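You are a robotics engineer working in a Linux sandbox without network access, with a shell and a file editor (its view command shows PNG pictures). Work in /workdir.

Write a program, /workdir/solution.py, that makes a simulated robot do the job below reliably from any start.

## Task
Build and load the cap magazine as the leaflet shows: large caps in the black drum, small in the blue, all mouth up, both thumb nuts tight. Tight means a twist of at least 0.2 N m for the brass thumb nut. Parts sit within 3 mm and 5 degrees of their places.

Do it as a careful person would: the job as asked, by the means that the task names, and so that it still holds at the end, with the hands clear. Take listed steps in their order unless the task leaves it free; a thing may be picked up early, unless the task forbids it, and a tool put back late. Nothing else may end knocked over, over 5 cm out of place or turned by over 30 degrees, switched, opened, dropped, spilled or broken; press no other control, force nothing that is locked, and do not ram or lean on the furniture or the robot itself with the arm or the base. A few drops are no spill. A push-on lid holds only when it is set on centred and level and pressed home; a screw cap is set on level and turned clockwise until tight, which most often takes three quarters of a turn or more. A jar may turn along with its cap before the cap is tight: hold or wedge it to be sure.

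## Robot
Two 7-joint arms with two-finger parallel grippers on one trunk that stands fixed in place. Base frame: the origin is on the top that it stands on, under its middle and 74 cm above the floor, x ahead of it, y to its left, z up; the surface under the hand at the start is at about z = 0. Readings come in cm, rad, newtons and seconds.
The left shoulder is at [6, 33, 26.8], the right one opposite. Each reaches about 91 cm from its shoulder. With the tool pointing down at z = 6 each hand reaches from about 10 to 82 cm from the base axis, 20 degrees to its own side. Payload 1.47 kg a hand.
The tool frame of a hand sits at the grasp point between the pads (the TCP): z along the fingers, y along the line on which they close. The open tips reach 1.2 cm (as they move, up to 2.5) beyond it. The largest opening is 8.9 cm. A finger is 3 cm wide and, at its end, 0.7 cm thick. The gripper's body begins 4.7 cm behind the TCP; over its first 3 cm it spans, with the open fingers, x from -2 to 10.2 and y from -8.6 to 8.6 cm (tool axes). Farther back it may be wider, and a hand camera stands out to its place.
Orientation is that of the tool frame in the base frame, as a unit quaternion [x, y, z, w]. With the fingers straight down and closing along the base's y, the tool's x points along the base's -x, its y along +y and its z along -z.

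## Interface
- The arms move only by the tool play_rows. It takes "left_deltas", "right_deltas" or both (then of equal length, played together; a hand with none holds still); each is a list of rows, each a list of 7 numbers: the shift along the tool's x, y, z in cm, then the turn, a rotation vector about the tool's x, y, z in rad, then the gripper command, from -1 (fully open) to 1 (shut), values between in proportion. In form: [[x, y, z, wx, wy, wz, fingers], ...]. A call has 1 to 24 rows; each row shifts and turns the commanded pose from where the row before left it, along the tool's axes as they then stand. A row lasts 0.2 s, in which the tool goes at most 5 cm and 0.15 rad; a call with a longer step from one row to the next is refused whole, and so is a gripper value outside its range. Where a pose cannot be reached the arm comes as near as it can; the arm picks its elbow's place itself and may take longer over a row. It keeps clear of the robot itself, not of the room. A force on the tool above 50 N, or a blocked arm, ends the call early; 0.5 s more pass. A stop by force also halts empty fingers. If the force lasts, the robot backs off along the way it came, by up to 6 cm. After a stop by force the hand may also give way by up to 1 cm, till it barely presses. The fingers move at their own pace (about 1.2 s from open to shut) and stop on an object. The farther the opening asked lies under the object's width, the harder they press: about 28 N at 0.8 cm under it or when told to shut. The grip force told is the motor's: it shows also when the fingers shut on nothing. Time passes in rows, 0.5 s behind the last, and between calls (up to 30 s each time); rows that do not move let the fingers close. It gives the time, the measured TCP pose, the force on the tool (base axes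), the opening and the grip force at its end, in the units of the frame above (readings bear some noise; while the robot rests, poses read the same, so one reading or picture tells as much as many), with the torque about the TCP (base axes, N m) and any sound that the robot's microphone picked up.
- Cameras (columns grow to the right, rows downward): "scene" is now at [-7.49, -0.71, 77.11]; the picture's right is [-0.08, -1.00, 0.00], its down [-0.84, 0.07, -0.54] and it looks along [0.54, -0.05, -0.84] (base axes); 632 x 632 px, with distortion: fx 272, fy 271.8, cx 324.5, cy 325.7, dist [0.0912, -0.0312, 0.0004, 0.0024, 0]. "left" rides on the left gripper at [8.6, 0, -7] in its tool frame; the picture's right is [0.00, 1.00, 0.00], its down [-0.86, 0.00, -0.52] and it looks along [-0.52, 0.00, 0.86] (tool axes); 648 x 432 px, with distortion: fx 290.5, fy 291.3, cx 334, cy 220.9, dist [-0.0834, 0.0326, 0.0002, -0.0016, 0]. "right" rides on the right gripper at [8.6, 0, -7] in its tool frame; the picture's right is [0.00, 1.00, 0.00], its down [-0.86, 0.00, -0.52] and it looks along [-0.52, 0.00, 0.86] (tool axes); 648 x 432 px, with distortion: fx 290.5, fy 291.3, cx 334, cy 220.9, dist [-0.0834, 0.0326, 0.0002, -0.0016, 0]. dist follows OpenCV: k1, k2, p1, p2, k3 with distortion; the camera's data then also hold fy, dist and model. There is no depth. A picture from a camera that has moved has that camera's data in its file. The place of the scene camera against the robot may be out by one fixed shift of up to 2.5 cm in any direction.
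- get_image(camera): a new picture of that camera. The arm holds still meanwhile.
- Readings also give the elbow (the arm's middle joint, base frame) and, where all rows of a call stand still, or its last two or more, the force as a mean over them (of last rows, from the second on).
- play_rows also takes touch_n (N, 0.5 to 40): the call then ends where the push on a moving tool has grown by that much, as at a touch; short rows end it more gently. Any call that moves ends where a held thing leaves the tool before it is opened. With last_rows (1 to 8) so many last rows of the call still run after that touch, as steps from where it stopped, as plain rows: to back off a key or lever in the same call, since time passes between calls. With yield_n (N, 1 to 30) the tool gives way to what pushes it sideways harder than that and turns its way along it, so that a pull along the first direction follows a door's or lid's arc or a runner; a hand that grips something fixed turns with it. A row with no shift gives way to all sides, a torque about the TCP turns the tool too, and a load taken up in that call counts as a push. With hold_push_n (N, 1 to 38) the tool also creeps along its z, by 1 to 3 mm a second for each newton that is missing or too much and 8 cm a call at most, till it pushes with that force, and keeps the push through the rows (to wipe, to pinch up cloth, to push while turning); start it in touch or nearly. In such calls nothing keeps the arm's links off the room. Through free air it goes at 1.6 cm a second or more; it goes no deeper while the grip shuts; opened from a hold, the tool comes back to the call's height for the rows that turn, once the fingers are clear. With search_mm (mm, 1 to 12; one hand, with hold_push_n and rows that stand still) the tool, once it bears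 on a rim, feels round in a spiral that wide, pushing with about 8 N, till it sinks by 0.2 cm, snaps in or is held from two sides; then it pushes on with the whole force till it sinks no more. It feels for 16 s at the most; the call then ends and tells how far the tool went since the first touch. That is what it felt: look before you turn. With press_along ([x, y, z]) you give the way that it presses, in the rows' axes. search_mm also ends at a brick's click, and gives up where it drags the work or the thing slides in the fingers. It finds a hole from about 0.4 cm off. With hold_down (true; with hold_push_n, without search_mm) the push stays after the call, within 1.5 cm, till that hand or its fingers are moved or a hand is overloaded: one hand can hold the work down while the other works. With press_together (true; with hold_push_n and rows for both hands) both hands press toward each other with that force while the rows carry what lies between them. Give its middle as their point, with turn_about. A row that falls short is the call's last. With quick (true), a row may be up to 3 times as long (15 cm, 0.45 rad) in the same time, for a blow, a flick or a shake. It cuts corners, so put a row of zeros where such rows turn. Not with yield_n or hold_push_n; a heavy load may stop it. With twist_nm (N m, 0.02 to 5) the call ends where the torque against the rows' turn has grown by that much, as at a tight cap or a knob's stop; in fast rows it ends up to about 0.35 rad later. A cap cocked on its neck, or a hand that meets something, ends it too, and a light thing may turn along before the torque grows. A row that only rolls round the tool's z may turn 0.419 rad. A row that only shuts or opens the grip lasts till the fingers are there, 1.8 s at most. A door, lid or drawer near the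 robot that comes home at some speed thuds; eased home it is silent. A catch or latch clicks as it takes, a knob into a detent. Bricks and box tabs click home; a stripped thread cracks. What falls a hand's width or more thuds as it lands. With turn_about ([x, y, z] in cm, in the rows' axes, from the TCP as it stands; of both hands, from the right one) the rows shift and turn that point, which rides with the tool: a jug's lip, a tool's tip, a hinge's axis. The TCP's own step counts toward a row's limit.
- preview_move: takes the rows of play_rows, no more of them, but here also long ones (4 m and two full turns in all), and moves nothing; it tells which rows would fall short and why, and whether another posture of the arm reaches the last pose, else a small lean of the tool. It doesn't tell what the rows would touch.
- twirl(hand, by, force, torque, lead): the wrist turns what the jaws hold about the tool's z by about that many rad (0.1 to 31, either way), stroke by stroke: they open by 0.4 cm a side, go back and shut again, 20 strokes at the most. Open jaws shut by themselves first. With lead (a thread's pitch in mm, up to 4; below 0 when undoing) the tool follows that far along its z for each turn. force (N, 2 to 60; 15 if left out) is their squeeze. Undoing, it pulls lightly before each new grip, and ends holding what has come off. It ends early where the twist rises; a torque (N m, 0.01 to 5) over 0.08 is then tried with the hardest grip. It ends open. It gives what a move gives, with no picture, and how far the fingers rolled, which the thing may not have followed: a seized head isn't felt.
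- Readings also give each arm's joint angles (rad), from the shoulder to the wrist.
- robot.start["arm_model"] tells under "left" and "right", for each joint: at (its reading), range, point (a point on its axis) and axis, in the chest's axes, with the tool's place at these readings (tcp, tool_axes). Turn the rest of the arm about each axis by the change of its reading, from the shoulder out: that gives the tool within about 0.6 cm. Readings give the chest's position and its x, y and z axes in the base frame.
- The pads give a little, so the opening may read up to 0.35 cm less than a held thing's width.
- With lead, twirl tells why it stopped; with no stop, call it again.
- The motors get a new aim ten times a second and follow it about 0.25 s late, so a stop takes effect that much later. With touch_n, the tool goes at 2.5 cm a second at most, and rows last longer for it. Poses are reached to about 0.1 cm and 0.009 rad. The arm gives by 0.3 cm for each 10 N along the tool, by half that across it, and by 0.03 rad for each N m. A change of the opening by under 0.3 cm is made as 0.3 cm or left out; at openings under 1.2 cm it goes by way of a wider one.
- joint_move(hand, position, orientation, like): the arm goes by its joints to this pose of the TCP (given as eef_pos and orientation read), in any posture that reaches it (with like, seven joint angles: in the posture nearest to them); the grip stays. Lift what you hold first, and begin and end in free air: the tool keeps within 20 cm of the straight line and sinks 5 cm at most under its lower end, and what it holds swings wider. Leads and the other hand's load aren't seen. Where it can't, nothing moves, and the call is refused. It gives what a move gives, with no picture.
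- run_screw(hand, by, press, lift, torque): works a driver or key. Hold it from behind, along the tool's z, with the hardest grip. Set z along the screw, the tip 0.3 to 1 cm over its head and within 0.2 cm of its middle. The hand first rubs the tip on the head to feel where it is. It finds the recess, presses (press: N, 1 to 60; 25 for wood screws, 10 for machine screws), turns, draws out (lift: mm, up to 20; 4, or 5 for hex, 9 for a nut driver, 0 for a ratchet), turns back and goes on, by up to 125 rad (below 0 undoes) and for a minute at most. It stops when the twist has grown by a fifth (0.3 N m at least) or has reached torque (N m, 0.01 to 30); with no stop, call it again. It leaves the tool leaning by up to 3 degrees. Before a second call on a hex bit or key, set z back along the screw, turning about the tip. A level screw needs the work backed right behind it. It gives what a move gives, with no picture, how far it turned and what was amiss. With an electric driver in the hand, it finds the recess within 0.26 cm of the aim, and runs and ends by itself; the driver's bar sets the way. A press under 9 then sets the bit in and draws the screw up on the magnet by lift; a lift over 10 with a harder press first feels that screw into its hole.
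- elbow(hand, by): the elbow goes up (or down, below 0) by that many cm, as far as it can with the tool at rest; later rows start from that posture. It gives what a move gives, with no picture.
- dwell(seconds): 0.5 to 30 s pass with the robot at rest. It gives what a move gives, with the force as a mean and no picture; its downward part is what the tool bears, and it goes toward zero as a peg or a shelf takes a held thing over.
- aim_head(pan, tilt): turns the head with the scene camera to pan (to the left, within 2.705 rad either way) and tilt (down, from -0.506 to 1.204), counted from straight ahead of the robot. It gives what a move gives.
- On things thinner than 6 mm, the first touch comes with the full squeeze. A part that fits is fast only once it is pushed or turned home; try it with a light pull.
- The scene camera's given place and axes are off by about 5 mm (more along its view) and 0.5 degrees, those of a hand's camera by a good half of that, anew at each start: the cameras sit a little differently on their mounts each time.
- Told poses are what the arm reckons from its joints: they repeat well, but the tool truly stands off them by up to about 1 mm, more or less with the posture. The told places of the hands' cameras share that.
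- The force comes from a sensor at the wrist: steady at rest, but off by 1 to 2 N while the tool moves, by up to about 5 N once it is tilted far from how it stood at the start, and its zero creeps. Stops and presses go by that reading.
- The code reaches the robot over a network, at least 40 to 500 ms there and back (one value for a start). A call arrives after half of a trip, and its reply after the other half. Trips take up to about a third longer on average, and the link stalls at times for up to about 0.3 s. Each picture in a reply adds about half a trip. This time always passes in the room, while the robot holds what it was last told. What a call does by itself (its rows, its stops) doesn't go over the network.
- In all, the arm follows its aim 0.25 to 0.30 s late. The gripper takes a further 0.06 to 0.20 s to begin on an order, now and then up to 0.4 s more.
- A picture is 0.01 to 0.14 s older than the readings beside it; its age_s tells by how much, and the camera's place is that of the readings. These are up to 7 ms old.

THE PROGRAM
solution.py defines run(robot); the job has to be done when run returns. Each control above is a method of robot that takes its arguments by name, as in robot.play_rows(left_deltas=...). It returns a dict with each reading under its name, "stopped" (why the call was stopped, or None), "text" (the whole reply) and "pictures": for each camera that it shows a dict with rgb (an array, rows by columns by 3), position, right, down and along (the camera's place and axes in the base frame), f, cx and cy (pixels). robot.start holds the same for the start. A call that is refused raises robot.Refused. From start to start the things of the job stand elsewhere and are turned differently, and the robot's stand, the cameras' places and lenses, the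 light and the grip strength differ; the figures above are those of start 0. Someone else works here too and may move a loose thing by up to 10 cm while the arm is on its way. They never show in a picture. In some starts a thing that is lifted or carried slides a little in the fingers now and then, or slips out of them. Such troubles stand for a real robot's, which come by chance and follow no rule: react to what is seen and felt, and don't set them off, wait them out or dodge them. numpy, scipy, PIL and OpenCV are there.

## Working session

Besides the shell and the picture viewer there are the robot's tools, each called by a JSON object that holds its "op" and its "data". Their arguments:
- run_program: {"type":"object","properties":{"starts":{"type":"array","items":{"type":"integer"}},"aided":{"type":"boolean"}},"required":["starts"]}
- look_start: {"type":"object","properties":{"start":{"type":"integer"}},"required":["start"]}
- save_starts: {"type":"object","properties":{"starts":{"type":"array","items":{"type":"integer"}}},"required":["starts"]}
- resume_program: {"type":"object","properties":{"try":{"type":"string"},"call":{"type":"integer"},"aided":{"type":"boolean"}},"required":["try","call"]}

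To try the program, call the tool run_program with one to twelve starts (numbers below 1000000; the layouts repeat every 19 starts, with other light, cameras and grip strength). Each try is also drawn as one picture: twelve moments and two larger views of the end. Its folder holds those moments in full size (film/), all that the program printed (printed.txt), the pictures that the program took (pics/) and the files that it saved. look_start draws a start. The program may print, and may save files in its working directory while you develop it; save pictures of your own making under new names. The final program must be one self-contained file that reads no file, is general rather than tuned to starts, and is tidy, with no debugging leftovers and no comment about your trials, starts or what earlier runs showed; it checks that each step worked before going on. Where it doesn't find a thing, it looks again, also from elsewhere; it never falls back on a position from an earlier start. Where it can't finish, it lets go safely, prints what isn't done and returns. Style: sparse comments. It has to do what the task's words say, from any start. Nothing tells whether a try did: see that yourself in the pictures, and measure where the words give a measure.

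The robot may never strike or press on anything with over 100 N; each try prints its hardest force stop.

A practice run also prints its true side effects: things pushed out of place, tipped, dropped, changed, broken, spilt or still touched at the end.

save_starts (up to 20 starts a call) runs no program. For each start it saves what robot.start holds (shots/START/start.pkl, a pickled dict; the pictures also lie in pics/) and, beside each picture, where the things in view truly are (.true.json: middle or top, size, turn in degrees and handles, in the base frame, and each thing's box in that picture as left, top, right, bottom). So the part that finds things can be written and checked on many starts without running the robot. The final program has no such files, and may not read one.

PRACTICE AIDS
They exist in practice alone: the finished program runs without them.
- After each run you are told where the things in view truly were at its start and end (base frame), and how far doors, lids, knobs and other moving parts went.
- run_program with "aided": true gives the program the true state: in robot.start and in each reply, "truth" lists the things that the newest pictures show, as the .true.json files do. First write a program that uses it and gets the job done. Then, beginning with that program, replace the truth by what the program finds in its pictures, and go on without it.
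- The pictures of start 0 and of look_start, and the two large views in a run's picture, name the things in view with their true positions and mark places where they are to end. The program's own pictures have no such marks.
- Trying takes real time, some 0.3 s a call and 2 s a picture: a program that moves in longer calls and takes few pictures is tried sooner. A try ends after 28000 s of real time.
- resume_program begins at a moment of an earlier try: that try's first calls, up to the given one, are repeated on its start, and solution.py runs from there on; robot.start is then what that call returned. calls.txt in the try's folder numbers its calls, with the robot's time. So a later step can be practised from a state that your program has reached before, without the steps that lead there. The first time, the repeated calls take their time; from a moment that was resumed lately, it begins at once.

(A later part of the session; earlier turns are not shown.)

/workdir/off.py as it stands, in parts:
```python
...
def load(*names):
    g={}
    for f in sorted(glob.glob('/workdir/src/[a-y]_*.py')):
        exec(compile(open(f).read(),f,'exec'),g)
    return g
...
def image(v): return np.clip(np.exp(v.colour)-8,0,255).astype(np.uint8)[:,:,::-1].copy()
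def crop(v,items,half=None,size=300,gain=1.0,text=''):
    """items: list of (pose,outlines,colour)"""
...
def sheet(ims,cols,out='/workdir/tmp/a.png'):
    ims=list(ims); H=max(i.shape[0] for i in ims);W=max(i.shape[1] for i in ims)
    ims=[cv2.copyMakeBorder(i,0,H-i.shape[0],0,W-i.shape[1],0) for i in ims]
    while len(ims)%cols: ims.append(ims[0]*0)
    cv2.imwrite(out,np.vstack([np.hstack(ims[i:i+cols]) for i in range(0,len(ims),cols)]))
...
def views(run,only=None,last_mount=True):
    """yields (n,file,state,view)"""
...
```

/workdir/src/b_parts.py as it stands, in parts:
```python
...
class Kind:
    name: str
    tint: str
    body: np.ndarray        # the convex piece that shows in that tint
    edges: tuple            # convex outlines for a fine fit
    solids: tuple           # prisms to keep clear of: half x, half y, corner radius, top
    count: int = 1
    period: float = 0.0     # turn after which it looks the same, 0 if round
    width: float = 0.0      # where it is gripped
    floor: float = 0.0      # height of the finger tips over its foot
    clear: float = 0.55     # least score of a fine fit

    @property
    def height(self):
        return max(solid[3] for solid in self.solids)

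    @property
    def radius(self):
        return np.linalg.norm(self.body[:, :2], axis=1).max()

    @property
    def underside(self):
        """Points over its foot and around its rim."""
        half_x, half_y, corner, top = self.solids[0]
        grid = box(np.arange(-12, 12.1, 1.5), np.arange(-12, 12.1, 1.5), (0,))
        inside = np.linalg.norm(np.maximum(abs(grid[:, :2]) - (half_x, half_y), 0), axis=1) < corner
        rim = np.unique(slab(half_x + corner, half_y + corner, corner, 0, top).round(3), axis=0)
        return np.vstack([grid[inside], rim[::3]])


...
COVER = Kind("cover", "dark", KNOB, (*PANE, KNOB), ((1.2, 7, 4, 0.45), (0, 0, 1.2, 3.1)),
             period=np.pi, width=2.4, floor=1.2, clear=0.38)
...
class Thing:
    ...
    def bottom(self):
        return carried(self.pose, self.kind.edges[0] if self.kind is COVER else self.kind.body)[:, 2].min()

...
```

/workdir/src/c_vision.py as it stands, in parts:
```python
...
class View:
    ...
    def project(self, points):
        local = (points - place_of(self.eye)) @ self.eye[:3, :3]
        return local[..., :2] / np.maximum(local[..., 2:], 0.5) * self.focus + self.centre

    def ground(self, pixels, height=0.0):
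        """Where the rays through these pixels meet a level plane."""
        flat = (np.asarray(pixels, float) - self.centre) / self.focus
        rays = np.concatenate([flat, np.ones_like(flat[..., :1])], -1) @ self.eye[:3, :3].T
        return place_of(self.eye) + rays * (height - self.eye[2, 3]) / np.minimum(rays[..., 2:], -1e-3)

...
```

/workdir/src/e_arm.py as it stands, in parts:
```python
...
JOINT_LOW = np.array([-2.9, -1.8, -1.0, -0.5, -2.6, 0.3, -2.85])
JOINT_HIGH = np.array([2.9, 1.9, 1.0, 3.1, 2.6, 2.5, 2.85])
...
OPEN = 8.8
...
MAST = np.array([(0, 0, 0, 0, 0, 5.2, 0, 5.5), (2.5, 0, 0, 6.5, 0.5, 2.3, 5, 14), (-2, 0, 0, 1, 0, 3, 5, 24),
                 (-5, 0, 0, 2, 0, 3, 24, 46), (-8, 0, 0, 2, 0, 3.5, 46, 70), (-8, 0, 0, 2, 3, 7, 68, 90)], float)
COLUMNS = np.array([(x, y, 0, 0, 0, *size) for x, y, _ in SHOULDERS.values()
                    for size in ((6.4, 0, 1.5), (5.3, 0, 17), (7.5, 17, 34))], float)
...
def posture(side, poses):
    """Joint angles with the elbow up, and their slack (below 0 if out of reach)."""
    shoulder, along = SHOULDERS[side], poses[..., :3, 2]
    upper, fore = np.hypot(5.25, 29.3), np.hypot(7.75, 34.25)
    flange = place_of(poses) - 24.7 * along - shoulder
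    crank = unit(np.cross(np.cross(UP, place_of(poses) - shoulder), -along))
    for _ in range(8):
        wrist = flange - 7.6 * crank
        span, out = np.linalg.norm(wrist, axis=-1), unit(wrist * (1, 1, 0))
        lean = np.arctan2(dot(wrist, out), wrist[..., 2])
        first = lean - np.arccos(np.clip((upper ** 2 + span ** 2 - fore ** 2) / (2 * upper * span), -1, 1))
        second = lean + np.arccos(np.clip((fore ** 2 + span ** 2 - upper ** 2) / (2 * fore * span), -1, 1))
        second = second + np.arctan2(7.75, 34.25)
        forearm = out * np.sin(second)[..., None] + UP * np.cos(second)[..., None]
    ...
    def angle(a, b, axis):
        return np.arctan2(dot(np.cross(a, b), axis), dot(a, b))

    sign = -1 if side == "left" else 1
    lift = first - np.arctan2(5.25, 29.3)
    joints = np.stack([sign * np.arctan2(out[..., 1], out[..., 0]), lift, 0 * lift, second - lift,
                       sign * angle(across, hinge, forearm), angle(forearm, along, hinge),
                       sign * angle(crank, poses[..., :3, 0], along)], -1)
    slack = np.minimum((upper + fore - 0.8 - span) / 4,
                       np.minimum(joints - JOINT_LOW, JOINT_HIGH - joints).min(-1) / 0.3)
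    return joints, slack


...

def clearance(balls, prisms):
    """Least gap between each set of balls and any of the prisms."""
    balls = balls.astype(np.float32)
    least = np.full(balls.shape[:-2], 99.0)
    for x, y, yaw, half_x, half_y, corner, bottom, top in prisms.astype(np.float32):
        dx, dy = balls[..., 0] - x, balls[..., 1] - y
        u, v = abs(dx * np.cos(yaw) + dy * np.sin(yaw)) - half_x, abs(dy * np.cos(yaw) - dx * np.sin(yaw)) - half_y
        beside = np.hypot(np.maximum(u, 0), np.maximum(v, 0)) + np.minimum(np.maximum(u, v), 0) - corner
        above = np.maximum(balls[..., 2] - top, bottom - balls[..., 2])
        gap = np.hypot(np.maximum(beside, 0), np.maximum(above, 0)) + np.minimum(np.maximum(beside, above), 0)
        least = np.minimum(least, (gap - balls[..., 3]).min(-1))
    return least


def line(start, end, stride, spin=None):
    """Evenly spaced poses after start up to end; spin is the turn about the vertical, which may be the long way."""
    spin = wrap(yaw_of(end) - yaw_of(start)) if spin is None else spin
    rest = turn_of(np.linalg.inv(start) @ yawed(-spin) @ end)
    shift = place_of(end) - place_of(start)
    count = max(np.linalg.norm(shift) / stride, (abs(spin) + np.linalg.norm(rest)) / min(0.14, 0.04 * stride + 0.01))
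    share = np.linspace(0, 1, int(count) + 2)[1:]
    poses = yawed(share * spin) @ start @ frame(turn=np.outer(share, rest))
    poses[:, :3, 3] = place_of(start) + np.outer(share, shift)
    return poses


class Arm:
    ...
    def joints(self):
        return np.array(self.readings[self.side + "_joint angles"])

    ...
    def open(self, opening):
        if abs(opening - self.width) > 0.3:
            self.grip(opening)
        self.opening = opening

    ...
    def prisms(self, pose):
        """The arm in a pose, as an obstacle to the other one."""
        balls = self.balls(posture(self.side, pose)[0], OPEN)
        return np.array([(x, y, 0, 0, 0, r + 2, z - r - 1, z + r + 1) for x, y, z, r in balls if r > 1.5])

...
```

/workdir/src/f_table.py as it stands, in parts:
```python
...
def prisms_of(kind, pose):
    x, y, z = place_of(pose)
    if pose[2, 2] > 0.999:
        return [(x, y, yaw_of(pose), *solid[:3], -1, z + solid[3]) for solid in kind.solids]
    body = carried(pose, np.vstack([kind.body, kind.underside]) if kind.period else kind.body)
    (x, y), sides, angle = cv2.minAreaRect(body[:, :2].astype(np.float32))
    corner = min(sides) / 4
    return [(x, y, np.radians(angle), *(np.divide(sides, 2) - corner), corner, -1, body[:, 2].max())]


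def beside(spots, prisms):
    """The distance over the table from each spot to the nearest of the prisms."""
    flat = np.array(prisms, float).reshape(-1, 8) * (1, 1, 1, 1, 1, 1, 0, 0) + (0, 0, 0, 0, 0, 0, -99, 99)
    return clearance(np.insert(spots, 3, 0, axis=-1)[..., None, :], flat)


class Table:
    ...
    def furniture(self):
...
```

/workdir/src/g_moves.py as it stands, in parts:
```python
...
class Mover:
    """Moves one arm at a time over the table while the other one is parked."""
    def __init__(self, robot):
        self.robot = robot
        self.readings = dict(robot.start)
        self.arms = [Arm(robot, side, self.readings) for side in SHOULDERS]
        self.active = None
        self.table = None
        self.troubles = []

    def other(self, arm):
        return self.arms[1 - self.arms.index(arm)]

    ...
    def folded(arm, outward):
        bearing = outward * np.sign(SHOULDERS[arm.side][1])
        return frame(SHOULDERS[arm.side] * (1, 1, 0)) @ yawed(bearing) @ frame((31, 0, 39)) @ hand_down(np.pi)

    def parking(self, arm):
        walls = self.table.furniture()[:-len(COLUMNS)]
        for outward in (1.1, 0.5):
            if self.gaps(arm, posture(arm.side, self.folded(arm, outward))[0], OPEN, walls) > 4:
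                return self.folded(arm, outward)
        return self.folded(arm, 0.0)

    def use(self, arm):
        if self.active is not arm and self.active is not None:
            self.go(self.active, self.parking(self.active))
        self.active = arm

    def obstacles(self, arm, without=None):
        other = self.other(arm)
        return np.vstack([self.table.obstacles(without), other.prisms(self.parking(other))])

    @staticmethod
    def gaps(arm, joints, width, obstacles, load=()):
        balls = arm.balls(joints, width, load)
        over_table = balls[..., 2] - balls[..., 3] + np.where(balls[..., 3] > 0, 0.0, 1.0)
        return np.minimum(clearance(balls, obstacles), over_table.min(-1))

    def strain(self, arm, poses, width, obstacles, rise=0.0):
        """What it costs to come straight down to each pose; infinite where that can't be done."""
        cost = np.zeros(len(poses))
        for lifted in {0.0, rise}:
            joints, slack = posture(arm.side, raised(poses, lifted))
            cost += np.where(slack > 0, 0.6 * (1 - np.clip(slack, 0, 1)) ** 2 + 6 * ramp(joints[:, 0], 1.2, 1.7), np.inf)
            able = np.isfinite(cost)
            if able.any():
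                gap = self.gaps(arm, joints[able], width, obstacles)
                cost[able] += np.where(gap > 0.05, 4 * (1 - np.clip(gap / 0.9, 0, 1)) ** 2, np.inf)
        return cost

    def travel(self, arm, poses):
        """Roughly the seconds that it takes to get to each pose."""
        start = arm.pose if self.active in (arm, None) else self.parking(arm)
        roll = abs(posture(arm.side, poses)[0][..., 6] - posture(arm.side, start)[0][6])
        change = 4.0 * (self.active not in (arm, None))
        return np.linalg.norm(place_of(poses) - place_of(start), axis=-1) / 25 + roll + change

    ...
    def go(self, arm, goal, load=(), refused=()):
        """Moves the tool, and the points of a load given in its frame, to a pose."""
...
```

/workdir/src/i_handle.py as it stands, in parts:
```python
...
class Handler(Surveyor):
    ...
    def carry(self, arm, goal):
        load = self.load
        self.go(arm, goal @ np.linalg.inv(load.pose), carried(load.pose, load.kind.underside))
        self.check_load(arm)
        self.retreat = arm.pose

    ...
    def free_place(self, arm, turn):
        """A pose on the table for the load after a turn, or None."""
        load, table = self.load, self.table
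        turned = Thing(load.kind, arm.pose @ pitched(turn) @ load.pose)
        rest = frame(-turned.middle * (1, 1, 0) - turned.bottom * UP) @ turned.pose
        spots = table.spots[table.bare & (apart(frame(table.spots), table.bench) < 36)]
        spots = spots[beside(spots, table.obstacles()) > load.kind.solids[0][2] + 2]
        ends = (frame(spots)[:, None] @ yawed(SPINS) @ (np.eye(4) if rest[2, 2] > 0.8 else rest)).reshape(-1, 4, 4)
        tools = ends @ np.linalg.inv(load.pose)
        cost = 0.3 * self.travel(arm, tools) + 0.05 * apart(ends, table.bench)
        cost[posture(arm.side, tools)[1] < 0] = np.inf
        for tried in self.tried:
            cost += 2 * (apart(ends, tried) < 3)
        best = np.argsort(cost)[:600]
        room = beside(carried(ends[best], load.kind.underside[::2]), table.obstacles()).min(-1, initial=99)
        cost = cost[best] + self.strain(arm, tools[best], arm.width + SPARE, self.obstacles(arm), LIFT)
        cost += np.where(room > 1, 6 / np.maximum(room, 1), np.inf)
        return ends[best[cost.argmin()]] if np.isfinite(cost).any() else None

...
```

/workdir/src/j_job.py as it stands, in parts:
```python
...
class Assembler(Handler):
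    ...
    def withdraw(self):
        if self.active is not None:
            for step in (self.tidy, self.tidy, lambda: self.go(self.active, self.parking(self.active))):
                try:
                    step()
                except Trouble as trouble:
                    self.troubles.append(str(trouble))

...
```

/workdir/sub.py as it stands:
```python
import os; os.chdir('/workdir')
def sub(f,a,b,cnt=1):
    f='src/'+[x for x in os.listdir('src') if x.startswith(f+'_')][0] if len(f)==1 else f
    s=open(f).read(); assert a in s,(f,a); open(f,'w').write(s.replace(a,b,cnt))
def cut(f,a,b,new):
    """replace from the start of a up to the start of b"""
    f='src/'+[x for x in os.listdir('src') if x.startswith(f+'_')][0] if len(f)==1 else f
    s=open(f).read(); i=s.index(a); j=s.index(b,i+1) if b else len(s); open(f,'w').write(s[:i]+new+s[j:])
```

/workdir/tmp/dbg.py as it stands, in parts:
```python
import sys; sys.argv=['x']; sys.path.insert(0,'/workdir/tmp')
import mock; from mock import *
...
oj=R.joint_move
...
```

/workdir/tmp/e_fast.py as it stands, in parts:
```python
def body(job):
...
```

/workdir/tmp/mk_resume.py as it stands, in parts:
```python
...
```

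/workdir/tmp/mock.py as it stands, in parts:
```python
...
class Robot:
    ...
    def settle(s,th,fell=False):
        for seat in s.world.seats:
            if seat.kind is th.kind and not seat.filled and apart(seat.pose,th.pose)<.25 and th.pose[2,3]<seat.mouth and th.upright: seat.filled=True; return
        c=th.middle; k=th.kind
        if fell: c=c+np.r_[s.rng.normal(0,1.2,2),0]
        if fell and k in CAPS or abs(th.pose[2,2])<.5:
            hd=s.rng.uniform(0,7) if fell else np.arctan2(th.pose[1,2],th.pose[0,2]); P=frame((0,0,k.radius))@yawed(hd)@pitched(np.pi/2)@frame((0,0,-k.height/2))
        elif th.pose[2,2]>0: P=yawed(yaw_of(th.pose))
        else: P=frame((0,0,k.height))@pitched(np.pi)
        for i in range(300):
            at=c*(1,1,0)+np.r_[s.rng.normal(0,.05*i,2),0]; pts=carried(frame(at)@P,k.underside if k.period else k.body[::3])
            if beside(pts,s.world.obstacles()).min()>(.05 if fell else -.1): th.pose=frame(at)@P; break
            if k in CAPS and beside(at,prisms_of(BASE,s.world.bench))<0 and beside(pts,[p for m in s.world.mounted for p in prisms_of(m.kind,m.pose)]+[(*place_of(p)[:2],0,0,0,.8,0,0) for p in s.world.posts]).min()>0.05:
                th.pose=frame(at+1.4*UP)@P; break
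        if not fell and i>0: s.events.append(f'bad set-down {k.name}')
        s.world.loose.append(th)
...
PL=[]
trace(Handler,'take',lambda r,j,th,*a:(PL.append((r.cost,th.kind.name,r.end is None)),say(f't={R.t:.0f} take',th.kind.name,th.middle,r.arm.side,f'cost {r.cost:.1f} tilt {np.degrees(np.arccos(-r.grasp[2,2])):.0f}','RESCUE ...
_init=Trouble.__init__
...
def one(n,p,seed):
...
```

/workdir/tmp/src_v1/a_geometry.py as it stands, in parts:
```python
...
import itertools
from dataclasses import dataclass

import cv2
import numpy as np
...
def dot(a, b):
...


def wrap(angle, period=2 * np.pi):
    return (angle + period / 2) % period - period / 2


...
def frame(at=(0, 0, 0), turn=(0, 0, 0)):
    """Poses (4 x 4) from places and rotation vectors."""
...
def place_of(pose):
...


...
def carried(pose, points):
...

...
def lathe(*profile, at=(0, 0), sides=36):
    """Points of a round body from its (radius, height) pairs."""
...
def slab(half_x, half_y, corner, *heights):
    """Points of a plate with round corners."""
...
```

```bash
cd /workdir && sed -i 's/^job.search(LOOSE.*//; s/^job.fold_arms.*//' tmp/dbg.py && echo "job.survey()" >> tmp/dbg.py && python tmp/dbg.py | tail -n +10 | head -40
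```

```text
jm right [11.34 14.13 21.99] [ 1.2   0.06  0.    2.07  0.65  1.17 -1.99] err [0.02 0.01 0.01] [ 0. -0.  0.]
jm right [ 10.5  -19.2   21.99] [ 0.89 -0.68 -0.    2.66  0.21  1.73 -2.8 ] err [0.01 0.01 0.01] [ 0. -0.  0.]
jm right [32.42 29.73 23.16] [ 1.06  0.69  0.    1.11  0.35  1.26 -1.39] err [0.01 0.   0.02] [-0. -0.  0.]
jm right [ 37. -33.  39.] [-0.   -0.54 -0.    2.07  0.    1.61  0.  ] err [-0.   -0.01  0.02] [-0. -0.  0.]
jm right [ 14.44 -38.86  23.16] [-0.68 -1.29 -0.    2.83  0.33  1.48 -1.21] err [10.32  0.63  3.4 ] [-0. -0.  0.]
   trouble: joint_move was refused: no way
   trouble: there is no free way
NOWAY right [ 37. -33.  39.] [ 0.   -0.54  0.    2.07  0.    1.61  0.  ] -> [ 14.44 -38.86  23.16] (array([-0.68, -1.29, -0.  ,  2.83,  0.33,  1.48, -1.21]), np.float64(0.9055409748348457)) 1
jm right [ 11.72 -39.68  23.16] [-0.87 -1.28 -0.    2.82  0.03  1.25 -0.09] err [  9.65 -10.5    5.22] [-0. -0.  0.]
   trouble: joint_move was refused: no way
   trouble: there is no free way
NOWAY right [ 37. -33.  39.] [ 0.   -0.54  0.    2.07  0.    1.61  0.  ] -> [ 11.72 -39.68  23.16] (array([-0.87, -1.28, -0.  ,  2.82,  0.03,  1.25, -0.09]), np.float64(0.9274616907570884)) 1
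jm right [ 47.2  -35.04  23.16] [-0.06 -0.43 -0.    2.57  0.03  0.65 -0.08] err [-0.   -0.01  0.01] [-0. -0.  0.]
jm right [ 11.26 -42.68  23.16] [-0.93 -1.3  -0.    2.83 -0.35  1.55  1.42] err [-2.35 -8.14  2.72] [-0. -0.  0.]
   trouble: joint_move was refused: no way
   trouble: there is no free way
NOWAY right [ 47.2  -35.04  23.16] [-0.06 -0.43  0.    2.57  0.03  0.65 -0.08] -> [ 11.26 -42.68  23.16] (array([-0.93, -1.3 , -0.  ,  2.83, -0.35,  1.55,  1.42]), np.float64(0.888482700212534)) 1
jm right [56.87 23.67 23.16] [ 0.84  0.85  0.    0.9  -0.02  1.04  0.07] err [ 0.01 -0.01  0.02] [-0. -0.  0.]
   trouble: there is no free way
NOWAY right [56.87 23.67 23.16] [ 0.84  0.85  0.    0.9  -0.02  1.04  0.07] -> [  6.52 -39.21  23.16] (array([-1.92, -1.38, -0.  ,  2.84,  0.2 ,  1.39, -0.62]), np.float64(0.8551984494330449)) 0
jm right [ 37. -33.  39.] [-0.   -0.54 -0.    2.07  0.    1.61  0.  ] err [-0.   -0.01  0.02] [-0. -0.  0.]
jm right [ 17.19 -40.97  23.16] [-0.25 -1.32 -0.    2.86  0.09  1.26 -0.26] err [10.92  4.33  4.  ] [-0. -0.  0.]
   trouble: joint_move was refused: no way
   trouble: there is no free way
NOWAY right [ 37. -33.  39.] [ 0.   -0.54  0.    2.07  0.    1.61  0.  ] -> [ 17.19 -40.97  23.16] (array([-0.25, -1.32, -0.  ,  2.86,  0.09,  1.26, -0.26]), np.float64(0.7869653666156056)) 1
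jm right [ 14.24 -43.5   23.16] [-0.56 -1.32 -0.    2.86  0.11  1.27 -0.31] err [11.76  0.59  4.11] [-0. -0.  0.]
   trouble: joint_move was refused: no way
   trouble: there is no free way
NOWAY right [ 37. -33.  39.] [ 0.   -0.54  0.    2.07  0.    1.61  0.  ] -> [ 14.24 -43.5   23.16] (array([-0.56, -1.32, -0.  ,  2.86,  0.11,  1.27, -0.31]), np.float64(0.802552418039008)) 1
   trouble: there is no free way
NOWAY right [ 37. -33.  39.] [ 0.   -0.54  0.    2.07  0.    1.61  0.  ] -> [  3.08 -42.38  23.16] (array([-1.85, -1.28, -0.  ,  2.83,  0.26,  1.36, -0.83]), np.float64(0.9158853912822614)) 0
jm right [ 17.42 -46.07  23.16] [-0.26 -1.31 -0.    2.91 -0.1   1.2   0.28] err [10.15  5.31  2.25] [-0. -0.  0.]
   trouble: joint_move was refused: no way
jm right [ 20.06 -60.63  39.  ] [-1.1  -0.54 -0.    2.07  0.    1.61  0.  ] err [-0.01 -0.    0.02] [-0.  0.  0.]
jm left [ 9.71 38.31 23.16] [-0.42 -1.32 -0.    2.84 -0.27  1.41  0.9 ] err [11.47  8.3   4.04] [ 0.  0. -0.]
   trouble: joint_move was refused: no way
   trouble: there is no free way
NOWAY left [20.06 60.63 39.  ] [-0.74 -0.56 -0.24  2.07 -0.13  1.62  0.15] -> [ 9.71 38.31 23.16] (array([-0.42, -1.32, -0.  ,  2.84, -0.27,  1.41,  0.9 ]), np.float64(0.8774331016028544)) 1
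```

```bash
cd /workdir && python - <<'EOF'
from sub import *
sub('a','from dataclasses import dataclass\n','from dataclasses import dataclass\nfrom functools import cached_property\n')
sub('b','''    @property
    def radius(self):''','''    @cached_property
    def radius(self):''')
sub('b','''    @property
    def underside(self):
        """Points over its foot and around its rim."""
        half_x, half_y, corner, top = self.solids[0]
''','''    @cached_property
    def shell(self):
        """Points over its foot and around its rim."""
        if not self.period:
            return self.body[::3]
        half_x, half_y, corner, top = self.solids[0]
''')
sub('b','carried(self.pose, self.kind.edges[0] if self.kind is COVER else self.kind.body)[:, 2].min()','carried(self.pose, self.kind.shell)[:, 2].min()')
sub('f','body = carried(pose, np.vstack([kind.body, kind.underside]) if kind.period else kind.body)','body = carried(pose, np.vstack([kind.body, kind.shell]))')
sub('e','''    slack = np.minimum((upper + fore - 0.8 - span) / 4,
                       np.minimum(joints - JOINT_LOW, JOINT_HIGH - joints).min(-1) / 0.3)
    return joints, slack
''','''    room = np.minimum(upper + fore - 0.8 - span, dot(flange, out) - 10)
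    room = np.where(np.linalg.norm(flange - 7.6 * crank - wrist, axis=-1) < 0.2, room, -1)
    return joints, np.minimum(room / 4, np.minimum(joints - JOINT_LOW, JOINT_HIGH - joints).min(-1) / 0.3)
''')
EOF
sed -i 's/kind\.underside/kind.shell/g' src/*.py tmp/mock.py tmp/mk_layouts.py; sed -i 's/k\.underside if k.period else k.body\[::3\]/k.shell/; s/np.arccos(-r.grasp\[2,2\])/np.arccos(min(1,-r.grasp[2,2]))/' tmp/mock.py; grep -n underside src/*.py; python -m cProfile -o tmp/prof tmp/mock.py 5 0 0 v; python - <<'EOF'
import pstats; pstats.Stats('/workdir/tmp/prof').sort_stats('cumtime').print_stats(28)
EOF
```

```text
t=65 take black drum [49.6 14.7  1.3] right cost 0.1 tilt 0 
t=84 take blue drum [ 52.7 -27.1   1.3] right cost 0.0 tilt 0 
t=106 take large cap [36.3 16.1  1. ] right cost 2.3 tilt 0 
t=124 take large cap [33.  28.7  1. ] right cost 2.3 tilt 0 
t=143 take large cap [18.3 -4.2  1. ] right cost 2.5 tilt 0 
t=158 take large cap [ 23.9 -13.2   1. ] right cost 2.7 tilt 0 
t=175 take large cap [26.5  1.4  1. ] right cost 3.1 tilt 0 
t=192 take large cap [29.7 32.8  1. ] right cost 3.3 tilt 11 
t=210 take small cap [ 45.   -20.57   0.8 ] right cost 2.4 tilt 0 
t=226 take small cap [22.8  6.2  0.8] right cost 2.4 tilt 0 
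t=244 take small cap [18.06  2.54  0.8 ] right cost 3.1 tilt 11 
t=261 take small cap [27.14 27.5   0.8 ] right cost 3.6 tilt 0 
t=277 take small cap [ 21.5 -22.1   0.8] right cost 3.8 tilt 11 
t=294 take small cap [ 19.  -26.    0.8] right cost 4.6 tilt 23 
t=317 take cover [50.5  -4.1   1.55] right cost 0.2 tilt 0 
t=334 take thumb nut [40.8 14.6  0.9] right cost 0.4 tilt 0 
t=487 take thumb nut [37.3 37.3  0.9] left cost 0.6 tilt 0 
5 OK   t=634 think=110 calls=261 takes=17 rescues=0 maxcost=4.6 {} [] drops 0
Fri Dec 25 11:12:29 2026    /workdir/tmp/prof

         43004032 function calls (42987548 primitive calls) in 116.400 seconds

   Ordered by: cumulative time
   List reduced from 2725 to 28 due to restriction <28>

   ncalls  tottime  percall  cumtime  percall filename:lineno(function)
    523/1    0.008    0.000  116.402  116.402 {built-in method builtins.exec}
        1    0.005    0.005  116.402  116.402 tmp/mock.py:1(<module>)
        1    0.000    0.000  115.650  115.650 tmp/mock.py:119(one)
        1    0.007    0.007  115.441  115.441 /workdir/src/j_job.py:126(work)
        2    0.000    0.000  110.480   55.240 /workdir/src/j_job.py:117(build)
       41    0.000    0.000  109.388    2.668 {built-in method builtins.all}
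       19    0.000    0.000  109.388    5.757 /workdir/src/j_job.py:120(<genexpr>)
       17    0.000    0.000  109.388    6.435 /workdir/src/j_job.py:104(fill)
       17    0.001    0.000  109.311    6.430 /workdir/src/j_job.py:89(advance)
       60    0.001    0.000   93.707    1.562 /workdir/src/j_job.py:20(plan)
       60    0.105    0.002   93.696    1.562 /workdir/src/i_handle.py:62(plan_move)
       17    0.000    0.000   71.073    4.181 /workdir/src/j_job.py:28(choose)
     1710    0.403    0.000   51.986    0.030 /workdir/src/g_moves.py:50(strain)
      854    0.017    0.000   48.259    0.057 /workdir/src/i_handle.py:55(effort)
    11169    7.653    0.001   47.186    0.004 /workdir/src/e_arm.py:67(posture)
     5998    0.267    0.000   46.238    0.008 /workdir/src/g_moves.py:44(gaps)
     6134   34.047    0.006   37.321    0.006 /workdir/src/e_arm.py:104(clearance)
       17    0.000    0.000   28.566    1.680 tmp/mock.py:111(g)
       17    0.001    0.000   28.559    1.680 /workdir/src/i_handle.py:123(take)
     1832    0.026    0.000   26.474    0.014 /workdir/src/g_moves.py:40(obstacles)
       17    0.026    0.002   26.053    1.533 /workdir/src/i_handle.py:108(approach)
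       17    0.000    0.000   22.645    1.332 /workdir/src/j_job.py:91(<lambda>)
     2275    0.052    0.000   17.946    0.008 /workdir/src/g_moves.py:28(parking)
       66    0.004    0.000   11.533    0.175 /workdir/src/g_moves.py:107(go)
      952    0.037    0.000   11.511    0.012 /workdir/src/g_moves.py:62(travel)
```

```bash
cd /workdir && python - <<'EOF'
from sub import *
sub('a','''def wrap(''','''def cross(a, b):
    return a[..., [1, 2, 0]] * b[..., [2, 0, 1]] - a[..., [2, 0, 1]] * b[..., [1, 2, 0]]


def wrap(''')
cut('e','def clearance','def line','''def clearance(balls, prisms, within=5.0):
    """Least gap between each set of balls and any of the prisms, as far as it is within a distance."""
    sets = balls.reshape(-1, *balls.shape[-2:])
    low = (sets[..., :3] - sets[..., 3:]).min(0, initial=np.inf)[:, None] - within
    high = (sets[..., :3] + sets[..., 3:]).max(0, initial=-np.inf)[:, None] + within
    reach = (np.hypot(prisms[:, 3], prisms[:, 4]) + prisms[:, 5])[:, None]
    near = (low < np.c_[prisms[:, :2] + reach, prisms[:, 7]]) & (high > np.c_[prisms[:, :2] - reach, prisms[:, 6]])
    ball, prism = np.nonzero(near.all(-1))
    x, y, yaw, half_x, half_y, corner, bottom, top = prisms[prism].astype(np.float32).T
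    at_x, at_y, at_z, radius = np.moveaxis(balls.astype(np.float32), -1, 0)[..., ball]
    dx, dy = at_x - x, at_y - y
    u, v = abs(dx * np.cos(yaw) + dy * np.sin(yaw)) - half_x, abs(dy * np.cos(yaw) - dx * np.sin(yaw)) - half_y

    def outside(a, b):
        return np.hypot(np.maximum(a, 0), np.maximum(b, 0)) + np.minimum(np.maximum(a, b), 0)

    return (outside(outside(u, v) - corner, np.maximum(at_z - top, bottom - at_z)) - radius).min(-1, initial=within)


''')
sub('f','[..., None, :], flat)','[..., None, :], flat, 99.0)')
cut('g','    def parking','    def strain','''    def parking(self, arm):
        """A pose in which an arm is out of the other's way, and the room that it takes there."""
        if arm not in self.berths:
            walls = self.table.furniture()[:-len(COLUMNS)]
            poses = [self.folded(arm, outward) for outward in (1.1, 0.5, 0.0)]
            pose = next((p for p in poses if self.gaps(arm, posture(arm.side, p)[0], OPEN, walls) > 4), poses[-1])
            self.berths[arm] = pose, arm.prisms(pose)
        return self.berths[arm]

    def park(self):
        self.go(self.active, self.parking(self.active)[0])

    def use(self, arm):
        if self.active not in (arm, None):
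            self.park()
        self.active = arm

    def obstacles(self, arm, without=None):
        return np.vstack([self.table.obstacles(without), self.parking(self.other(arm))[1]])

    @staticmethod
    def gaps(arm, joints, width, obstacles, load=(), skim=False):
        """The room around the arm at these joint angles; with skim, what it stays just above doesn't count."""
        balls = arm.balls(joints, width, load)
        lowest = balls[..., 2] - balls[..., 3]
        if skim:
            obstacles = obstacles[obstacles[:, 7] > lowest.min() - 0.08]
        return np.minimum(clearance(balls, obstacles), (lowest + (balls[..., 3] == 0)).min(-1))

''')
sub('g','gap = self.gaps(arm, joints[able], width, obstacles)','gap = self.gaps(arm, joints[able], width, obstacles, skim=True)')
sub('g','else self.parking(arm)\n','else self.parking(arm)[0]\n')
sub('g','        self.troubles = []\n','        self.berths, self.troubles = {}, []\n')
sub('j','lambda: self.go(self.active, self.parking(self.active))','self.park')
sub('i','np.argsort(cost)[:600]','np.argsort(cost)[:400]')
sub('i','load.kind.shell[::2]','load.kind.shell[::3]')
EOF
sed -i 's/np\.cross(/cross(/g' src/*.py; python -m cProfile -o tmp/prof tmp/mock.py 5 0 0 v; python - <<'EOF'
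import pstats; pstats.Stats('/workdir/tmp/prof').sort_stats('cumtime').print_stats('workdir/src',18)
EOF
```

```text
t=65 take black drum [49.6 14.7  1.3] right cost 0.1 tilt 0 
t=84 take blue drum [ 52.7 -27.1   1.3] right cost 0.0 tilt 0 
t=106 take large cap [26.5  1.4  1. ] right cost 1.2 tilt 0 
t=124 take large cap [ 23.9 -13.2   1. ] right cost 1.3 tilt 0 
t=143 take large cap [18.3 -4.2  1. ] right cost 1.1 tilt 0 
t=159 take large cap [36.3 16.1  1. ] right cost 0.9 tilt 0 
t=177 take large cap [33.  28.7  1. ] right cost 0.9 tilt 0 
t=196 take large cap [29.7 32.8  1. ] right cost 2.1 tilt 0 
t=214 take small cap [ 45.   -20.57   0.8 ] right cost 0.1 tilt 0 
t=232 take small cap [22.8  6.2  0.8] right cost 0.2 tilt 0 
t=251 take small cap [18.06  2.54  0.8 ] right cost 0.9 tilt 11 
t=267 take small cap [ 21.5 -22.1   0.8] right cost 1.7 tilt 11 
t=284 take small cap [27.14 27.5   0.8 ] right cost 1.8 tilt 0 
t=302 take small cap [ 19.  -26.    0.8] right cost 2.5 tilt 32 
t=324 take cover [50.5  -4.1   1.55] right cost 0.2 tilt 0 
t=341 take thumb nut [40.8 14.6  0.9] right cost 0.0 tilt 0 
t=494 take thumb nut [37.3 37.3  0.9] left cost 0.3 tilt 0 
5 OK   t=641 think=15 calls=261 takes=17 rescues=0 maxcost=2.5 {} [] drops 0
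Fri Dec 25 11:13:51 2026    /workdir/tmp/prof

         5745803 function calls (5729318 primitive calls) in 19.913 seconds

   Ordered by: cumulative time
   List reduced from 2730 to 171 due to restriction <'workdir/src'>
   List reduced from 171 to 18 due to restriction <18>

   ncalls  tottime  percall  cumtime  percall filename:lineno(function)
        1    0.007    0.007   18.830   18.830 /workdir/src/j_job.py:126(work)
        2    0.000    0.000   16.615    8.307 /workdir/src/j_job.py:117(build)
       19    0.000    0.000   16.346    0.860 /workdir/src/j_job.py:120(<genexpr>)
       17    0.000    0.000   16.346    0.962 /workdir/src/j_job.py:104(fill)
       17    0.001    0.000   16.290    0.958 /workdir/src/j_job.py:89(advance)
       66    0.003    0.000    6.721    0.102 /workdir/src/g_moves.py:114(go)
       17    0.001    0.000    6.075    0.357 /workdir/src/i_handle.py:123(take)
       34    0.001    0.000    5.996    0.176 /workdir/src/j_job.py:20(plan)
       34    0.023    0.001    5.990    0.176 /workdir/src/i_handle.py:62(plan_move)
      813    0.488    0.001    5.702    0.007 /workdir/src/e_arm.py:218(track)
       17    0.020    0.001    4.681    0.275 /workdir/src/i_handle.py:108(approach)
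       17    0.000    0.000    4.571    0.269 /workdir/src/i_handle.py:153(carry)
      261    0.002    0.000    4.447    0.017 /workdir/src/e_arm.py:160(call)
       66    0.008    0.000    4.368    0.066 /workdir/src/g_moves.py:92(way)
      438    0.072    0.000    4.132    0.009 /workdir/src/g_moves.py:57(strain)
     1982    1.161    0.001    4.097    0.002 /workdir/src/e_arm.py:67(posture)
      163    0.002    0.000    4.067    0.025 /workdir/src/e_arm.py:173(follow)
     1262    0.070    0.000    3.424    0.003 /workdir/src/g_moves.py:48(gaps)
```

```bash
cd /workdir; time python tmp/mock.py all 0 0 2>&1 | cut -c1-330
```

```text
0 OK   t=641 think=17 calls=266 takes=17 rescues=0 maxcost=4.5 {} [] drops 0
1 OK   t=667 think=56 calls=271 takes=17 rescues=0 maxcost=11.8 {'there is no free way': 23} [] drops 0
2 OK   t=632 think=12 calls=256 takes=17 rescues=0 maxcost=5.2 {} [] drops 0
3 OK   t=658 think=14 calls=272 takes=18 rescues=1 maxcost=8.5 {} [] drops 0
4 OK   t=625 think=15 calls=255 takes=17 rescues=0 maxcost=5.0 {} [] drops 0
5 OK   t=641 think=13 calls=261 takes=17 rescues=0 maxcost=2.5 {} [] drops 0
6 OK   t=626 think=19 calls=257 takes=17 rescues=0 maxcost=2.9 {} [] drops 0
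7 OK   t=639 think=23 calls=262 takes=17 rescues=0 maxcost=4.8 {} [] drops 0
8 FAIL ['black drum'] t=25 think=0 calls=10 takes=0 rescues=0 maxcost=0.0 {'there is no free way': 7, "FATAL the right camera does not see the base's scr": 1} [] drops 0
9 OK   t=655 think=20 calls=265 takes=17 rescues=0 maxcost=3.4 {'there is no free way': 1} [] drops 0
10 OK   t=620 think=20 calls=253 takes=17 rescues=0 maxcost=5.1 {} [] drops 0
11 OK   t=658 think=16 calls=274 takes=18 rescues=1 maxcost=7.7 {} [] drops 0
12 OK   t=652 think=23 calls=260 takes=17 rescues=0 maxcost=15.8 {} [] drops 0
13 OK   t=637 think=18 calls=261 takes=17 rescues=0 maxcost=6.8 {} [] drops 0
14 OK   t=627 think=14 calls=256 takes=17 rescues=0 maxcost=2.5 {} [] drops 0
15 FAIL ['large cap'] t=196 think=23 calls=118 takes=7 rescues=0 maxcost=4.4 {'there is no way to take a large cap': 12} [] drops 0
16 OK   t=669 think=23 calls=277 takes=18 rescues=1 maxcost=9.0 {} [] drops 0
17 OK   t=622 think=20 calls=252 takes=17 rescues=0 maxcost=5.4 {} [] drops 0
18 OK   t=635 think=23 calls=260 takes=17 rescues=0 maxcost=5.1 {} [] drops 0
real	7m28.999s
user	7m23.955s
sys	0m5.903s
```

```bash
cd /workdir && cat > tmp/dbg.py <<'EOF'
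import sys; n=int(sys.argv[1]); sys.argv=['x']; sys.path.insert(0,'/workdir/tmp')
import mock; from mock import *
mock.V=True
ow=Mover.way; cnt=[0]
def way(job,arm,goal,load,refused):
    try: return ow(job,arm,goal,load,refused)
    except Trouble:
        ob=job.obstacles(arm); w=max(arm.width,arm.opening)
        print('NOWAY',arm.side,place_of(arm.pose),arm.joints,'->',place_of(goal),posture(arm.side,goal),len(refused),'gaps',job.gaps(arm,np.array([arm.joints,posture(arm.side,goal)[0]]),w,ob,load)); cnt[0]+=1
        if cnt[0]>3: sys.exit()
        raise
Mover.way=way
one(n,0,0)
EOF
python tmp/dbg.py 8; python tmp/dbg.py 1 | tail -22; python - <<'EOF'
import pickle,numpy as np
np.set_printoptions(precision=1,suppress=True)
L=pickle.load(open('/workdir/tmp/layouts.pkl','rb'))
for n in (15,12): print(n,[(k[:7],P[:2,3].round(1).tolist()) for k,P in L[n]['things']])
print(L[8]['bench'],L[8]['leaflet'])
EOF
```

```text
   trouble: joint_move was refused: no way
   trouble: there is no free way
NOWAY left [60.56  1.05 20.19] [ 0.42  0.84  0.    0.88  0.28  1.63 -2.21] -> [37. 33. 39.] (array([ 0.  , -0.54, -0.  ,  2.07, -0.  ,  1.61, -0.  ]), np.float64(2.9695344850193073)) 0 gaps [5.   1.79]
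   trouble: there is no free way
NOWAY left [60.56  1.05 20.19] [ 0.42  0.84  0.    0.88  0.28  1.63 -2.21] -> [37. 33. 39.] (array([ 0.  , -0.54, -0.  ,  2.07, -0.  ,  1.61, -0.  ]), np.float64(2.9695344850193073)) 0 gaps [5.   1.79]
   trouble: there is no free way
NOWAY left [60.56  1.05 20.19] [ 0.42  0.84  0.    0.88  0.28  1.63 -2.21] -> [37. 33. 39.] (array([ 0.  , -0.54, -0.  ,  2.07, -0.  ,  1.61, -0.  ]), np.float64(2.9695344850193073)) 0 gaps [5.   1.79]
   trouble: there is no free way
NOWAY left [60.56  1.05 20.19] [ 0.42  0.84  0.    0.88  0.28  1.63 -2.21] -> [37. 33. 39.] (array([ 0.  , -0.54, -0.  ,  2.07, -0.  ,  1.61, -0.  ]), np.float64(2.9695344850193073)) 0 gaps [5.   1.79]
   trouble: there is no free way
NOWAY right [ 31.54 -19.56  20.19] [ 0.26 -0.47  0.    2.56  0.32  1.25 -2.23] -> [ -2.77 -43.81  22.37] (array([-2.25, -1.36, -0.  ,  2.89, -0.  ,  1.61, -0.42]), np.float64(0.6843724702181058)) 0 gaps [5.   2.68]
   trouble: there is no free way
NOWAY right [  1.83 -47.05  22.37] [-1.86 -1.32  0.    2.89  0.    1.58 -0.29] -> [13.54  4.87 21.99] (array([ 1.11, -0.41, -0.  ,  2.57,  0.74,  0.91, -1.7 ]), np.float64(1.751651165371304)) 0 gaps [3.5 5. ]
   trouble: there is no free way
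NOWAY right [  1.83 -47.05  22.37] [-1.86 -1.32  0.    2.89  0.    1.58 -0.29] -> [10.51  1.89 21.99] (array([ 1.16, -0.57, -0.  ,  2.7 ,  0.73,  0.91, -1.63]), np.float64(1.3297799153957717)) 0 gaps [3.5  3.58]
   trouble: there is no free way
NOWAY right [  1.83 -47.05  22.37] [-1.86 -1.32  0.    2.89  0.    1.58 -0.29] -> [16.02 12.63 23.16] (array([ 1.2 ,  0.01,  0.  ,  2.04,  0.38,  1.16, -1.85]), np.float64(2.862693525294051)) 0 gaps [3.5 5. ]
15 [('black d', [45.1, 22.5]), ('large c', [29.2, 32.1]), ('large c', [22.8, 7.1]), ('large c', [15.7, 28.5]), ('large c', [5.8, 12.2]), ('large c', [18.3, 3.9]), ('large c', [10.6, -3.6]), ('blue dr', [46.1, -32.2]), ('small c', [11.4, -15.6]), ('small c', [35.8, -19.1]), ('small c', [10.1, -25.0]), ('small c', [36.8, -34.0]), ('small c', [16.5, -25.9]), ('small c', [15.5, -16.9]), ('cover', [43.9, -4.3]), ('thumb n', [21.0, -13.0]), ('cap hol', [23.3, -25.8]), ('cap hol', [23.2, 19.9]), ('thumb n', [16.1, -6.6])]
12 [('black d', [18.6, 2.7]), ('large c', [36.5, 17.0]), ('large c', [33.9, 20.4]), ('large c', [41.4, 14.0]), ('large c', [0.5, 12.3]), ('large c', [6.7, 10.6]), ('large c', [24.2, 29.9]), ('blue dr', [36.3, -22.0]), ('small c', [19.3, -9.6]), ('small c', [17.9, -5.9]), ('small c', [21.5, -16.0]), ('small c', [17.9, -13.5]), ('small c', [45.5, -25.2]), ('small c', [2.6, -24.5]), ('cover', [42.9, -0.5]), ('thumb n', [12.6, -7.7]), ('cap hol', [23.6, 19.5]), ('cap hol', [23.6, -25.6]), ('thumb n', [35.3, -33.9])]
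[[-0.  -1.   0.  58.7]
 [ 1.  -0.   0.  -0. ]
 [ 0.   0.   1.   0. ]
 [ 0.   0.   0.   1. ]] [[-0.1 -1.   0.  63.1]
 [ 1.  -0.1  0.  24.1]
 [ 0.   0.   1.   0. ]
 [ 0.   0.   0.   1. ]]
```

```bash
cd /workdir && cat > tmp/m1.py <<'EOF'
import sys; sys.path.insert(0,'/workdir')
from off import *
ims=[]
def wire(v,im):
    for x,y,_,hx,hy,r,lo,hi in np.vstack([MAST[:3],COLUMNS]):
        P=slab(hx+r,hy+r,r,lo,hi)+(x,y,0)
        P=P[(P-place_of(v.eye))@v.eye[:3,2]>1]
        if len(P)>2:
            h=cv2.convexHull(v.project(P).astype(np.float32)).round().astype(np.int32); cv2.polylines(im,[h],True,(0,255,255),1)
    return im
for run in ('012','010','009','008'):
  try:
    for n,f,s,v in views(run):
        p=np.array([6,0,8.]); ray=p-place_of(v.eye); uv=v.project(p)
        if ray@v.eye[:3,2]>3 and 40<uv[0]<610 and 30<uv[1]<400 and np.linalg.norm(ray)<42:
            im=wire(v,image(v)); cv2.putText(im,f'{run} {n} {place_of(v.eye).round()}',(5,20),0,.6,(0,0,255),2); ims.append(im); print(run,n,place_of(v.eye))
  except Exception as e: print(run,e)
sheet(ims[:9],3)
EOF
python tmp/m1.py
```

```text
012 200 [ 2.64 -7.74 32.66]
010 262 [  5.91 -11.96  32.61]
009 24 [ 5.6  -2.41 32.32]
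009 28 [ 5.19  2.72 32.31]
```

View /workdir/tmp/a.png

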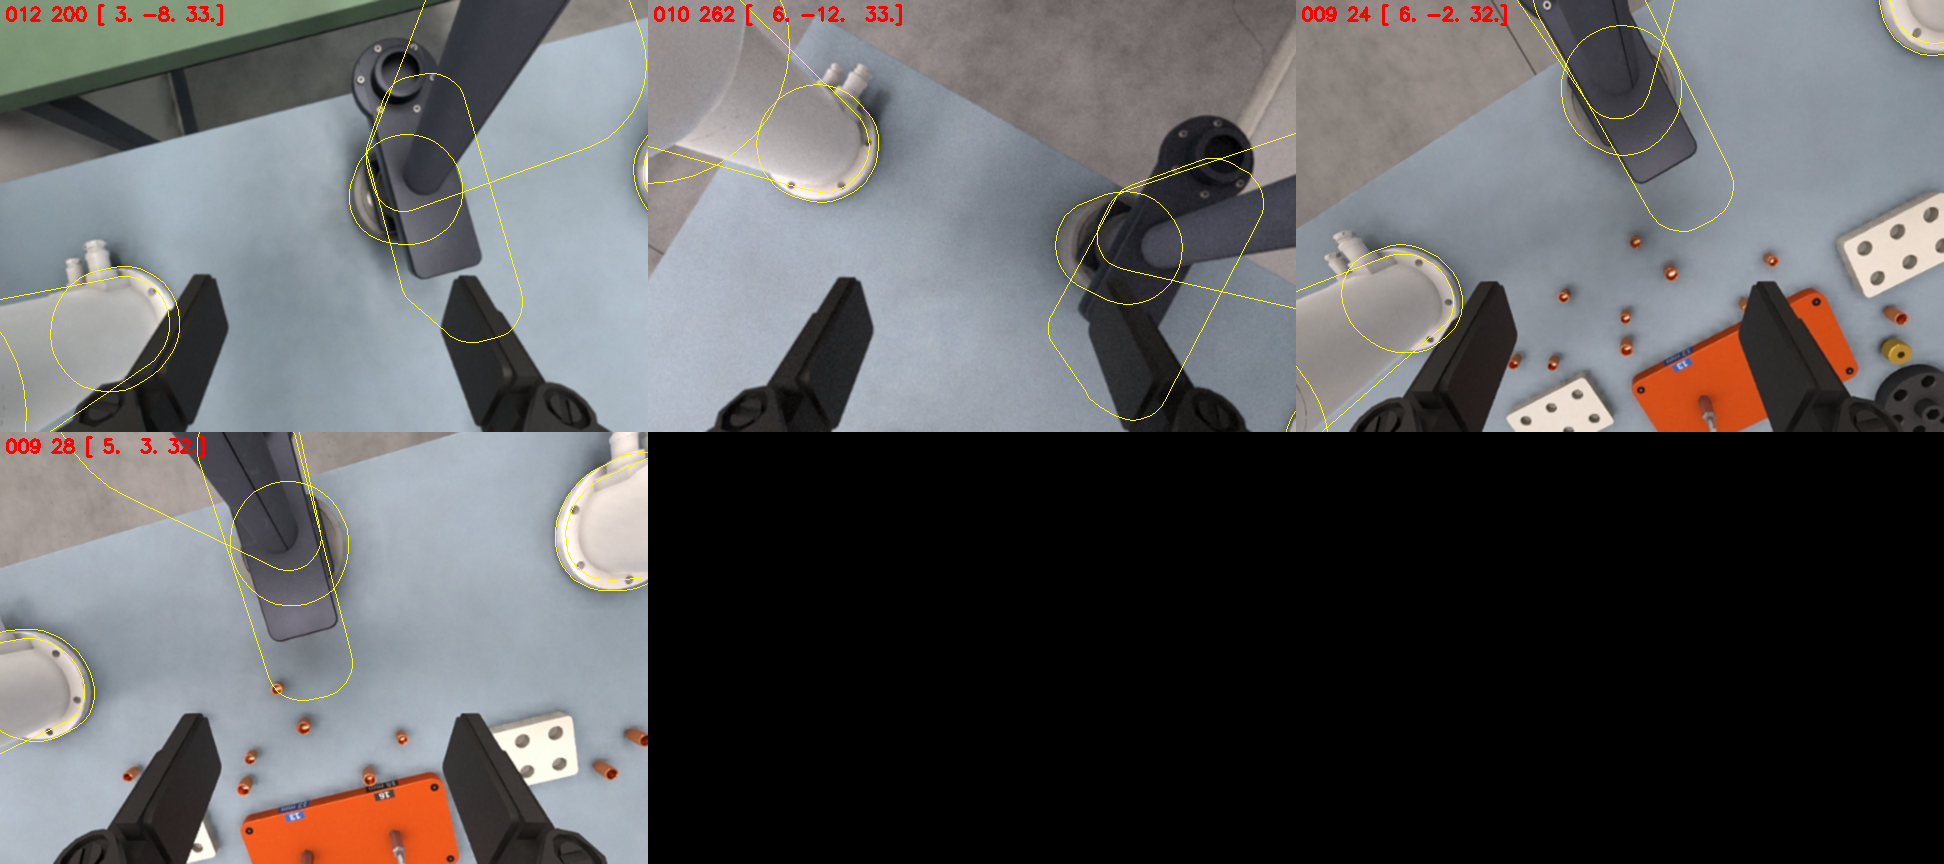

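```bash
cd /workdir && cat > tmp/m2.py <<'EOF'
import sys; sys.path.insert(0,'/workdir')
from off import *
V={(r,n):v for r,ns in (('012',[200]),('009',[24,28]),('010',[262])) for n,f,s,v in views(r,ns)}
for key,px in ((('009',24),[(344,184),(401,151)]),(('009',28),[(273,210),(339,195)]),(('012',200),[(415,279),(483,262)])):
    print(key)
    for z in (6,8,10,12): print('  ',z,V[key].ground(px,z)[:,:2].ravel())
for r in ('009','010','012'):
    print(r,open(glob.glob(f'runs/{r}*')[0]+'/calls.txt').read()[:60].split('\n')[:2])
for n in (3,10,12,13,15,16,1): print(n,{k:v for k,v in pickle.load(open(f'shots/{n}/start.pkl','rb')).items() if 'head' in k})
ims=[crop(V[k],[(frame((0,0,8)),[lathe((.02,0),(.02,.02))],(0,0,255))],half=130,size=600,gain=2.0) for k in (('012',200),('010',262),('009',28))]
sheet(ims,3)
EOF
python tmp/m2.py; ls runs
```

```text
('009', 24)
   6 [ 7.68 -2.48  7.66  3.3 ]
   8 [ 7.52 -2.47  7.51  2.87]
   10 [ 7.36 -2.47  7.35  2.43]
   12 [ 7.2  -2.46  7.19  2.  ]
('009', 28)
   6 [ 7.75 -3.78  7.98  2.42]
   8 [ 7.56 -3.28  7.77  2.44]
   10 [ 7.36 -2.79  7.55  2.46]
   12 [ 7.17 -2.3   7.34  2.49]
('012', 200)
   6 [ 8.19 -1.64  8.28  4.76]
   8 [ 7.77 -2.1   7.86  3.82]
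   10 [ 7.35 -2.55  7.44  2.89]
   12 [ 6.94 -3.01  7.01  1.95]
009 ['1 1.1 s play_rows', '2 4.9 s joint_move']
010 ['1 0.8 s play_rows', '2 4.3 s joint_move']
012 ['1 4.0 s joint_move', '2 8.1 s joint_move']
3 {'head pan, tilt': [0.08, 1.103]}
10 {'head pan, tilt': [-0.134, 1.063]}
12 {'head pan, tilt': [-0.021, 1.194]}
13 {'head pan, tilt': [0.094, 0.956]}
15 {'head pan, tilt': [-0.002, 1.131]}
16 {'head pan, tilt': [0.246, 1.201]}
1 {'head pan, tilt': [-0.314, 1.119]}
002_start5
003_start5
005_start5
006_start5
007_start10
007_start24
007_start3
007_start5
008_start12
008_start8
009_start5
010_start8
011_start8
012_start13
```

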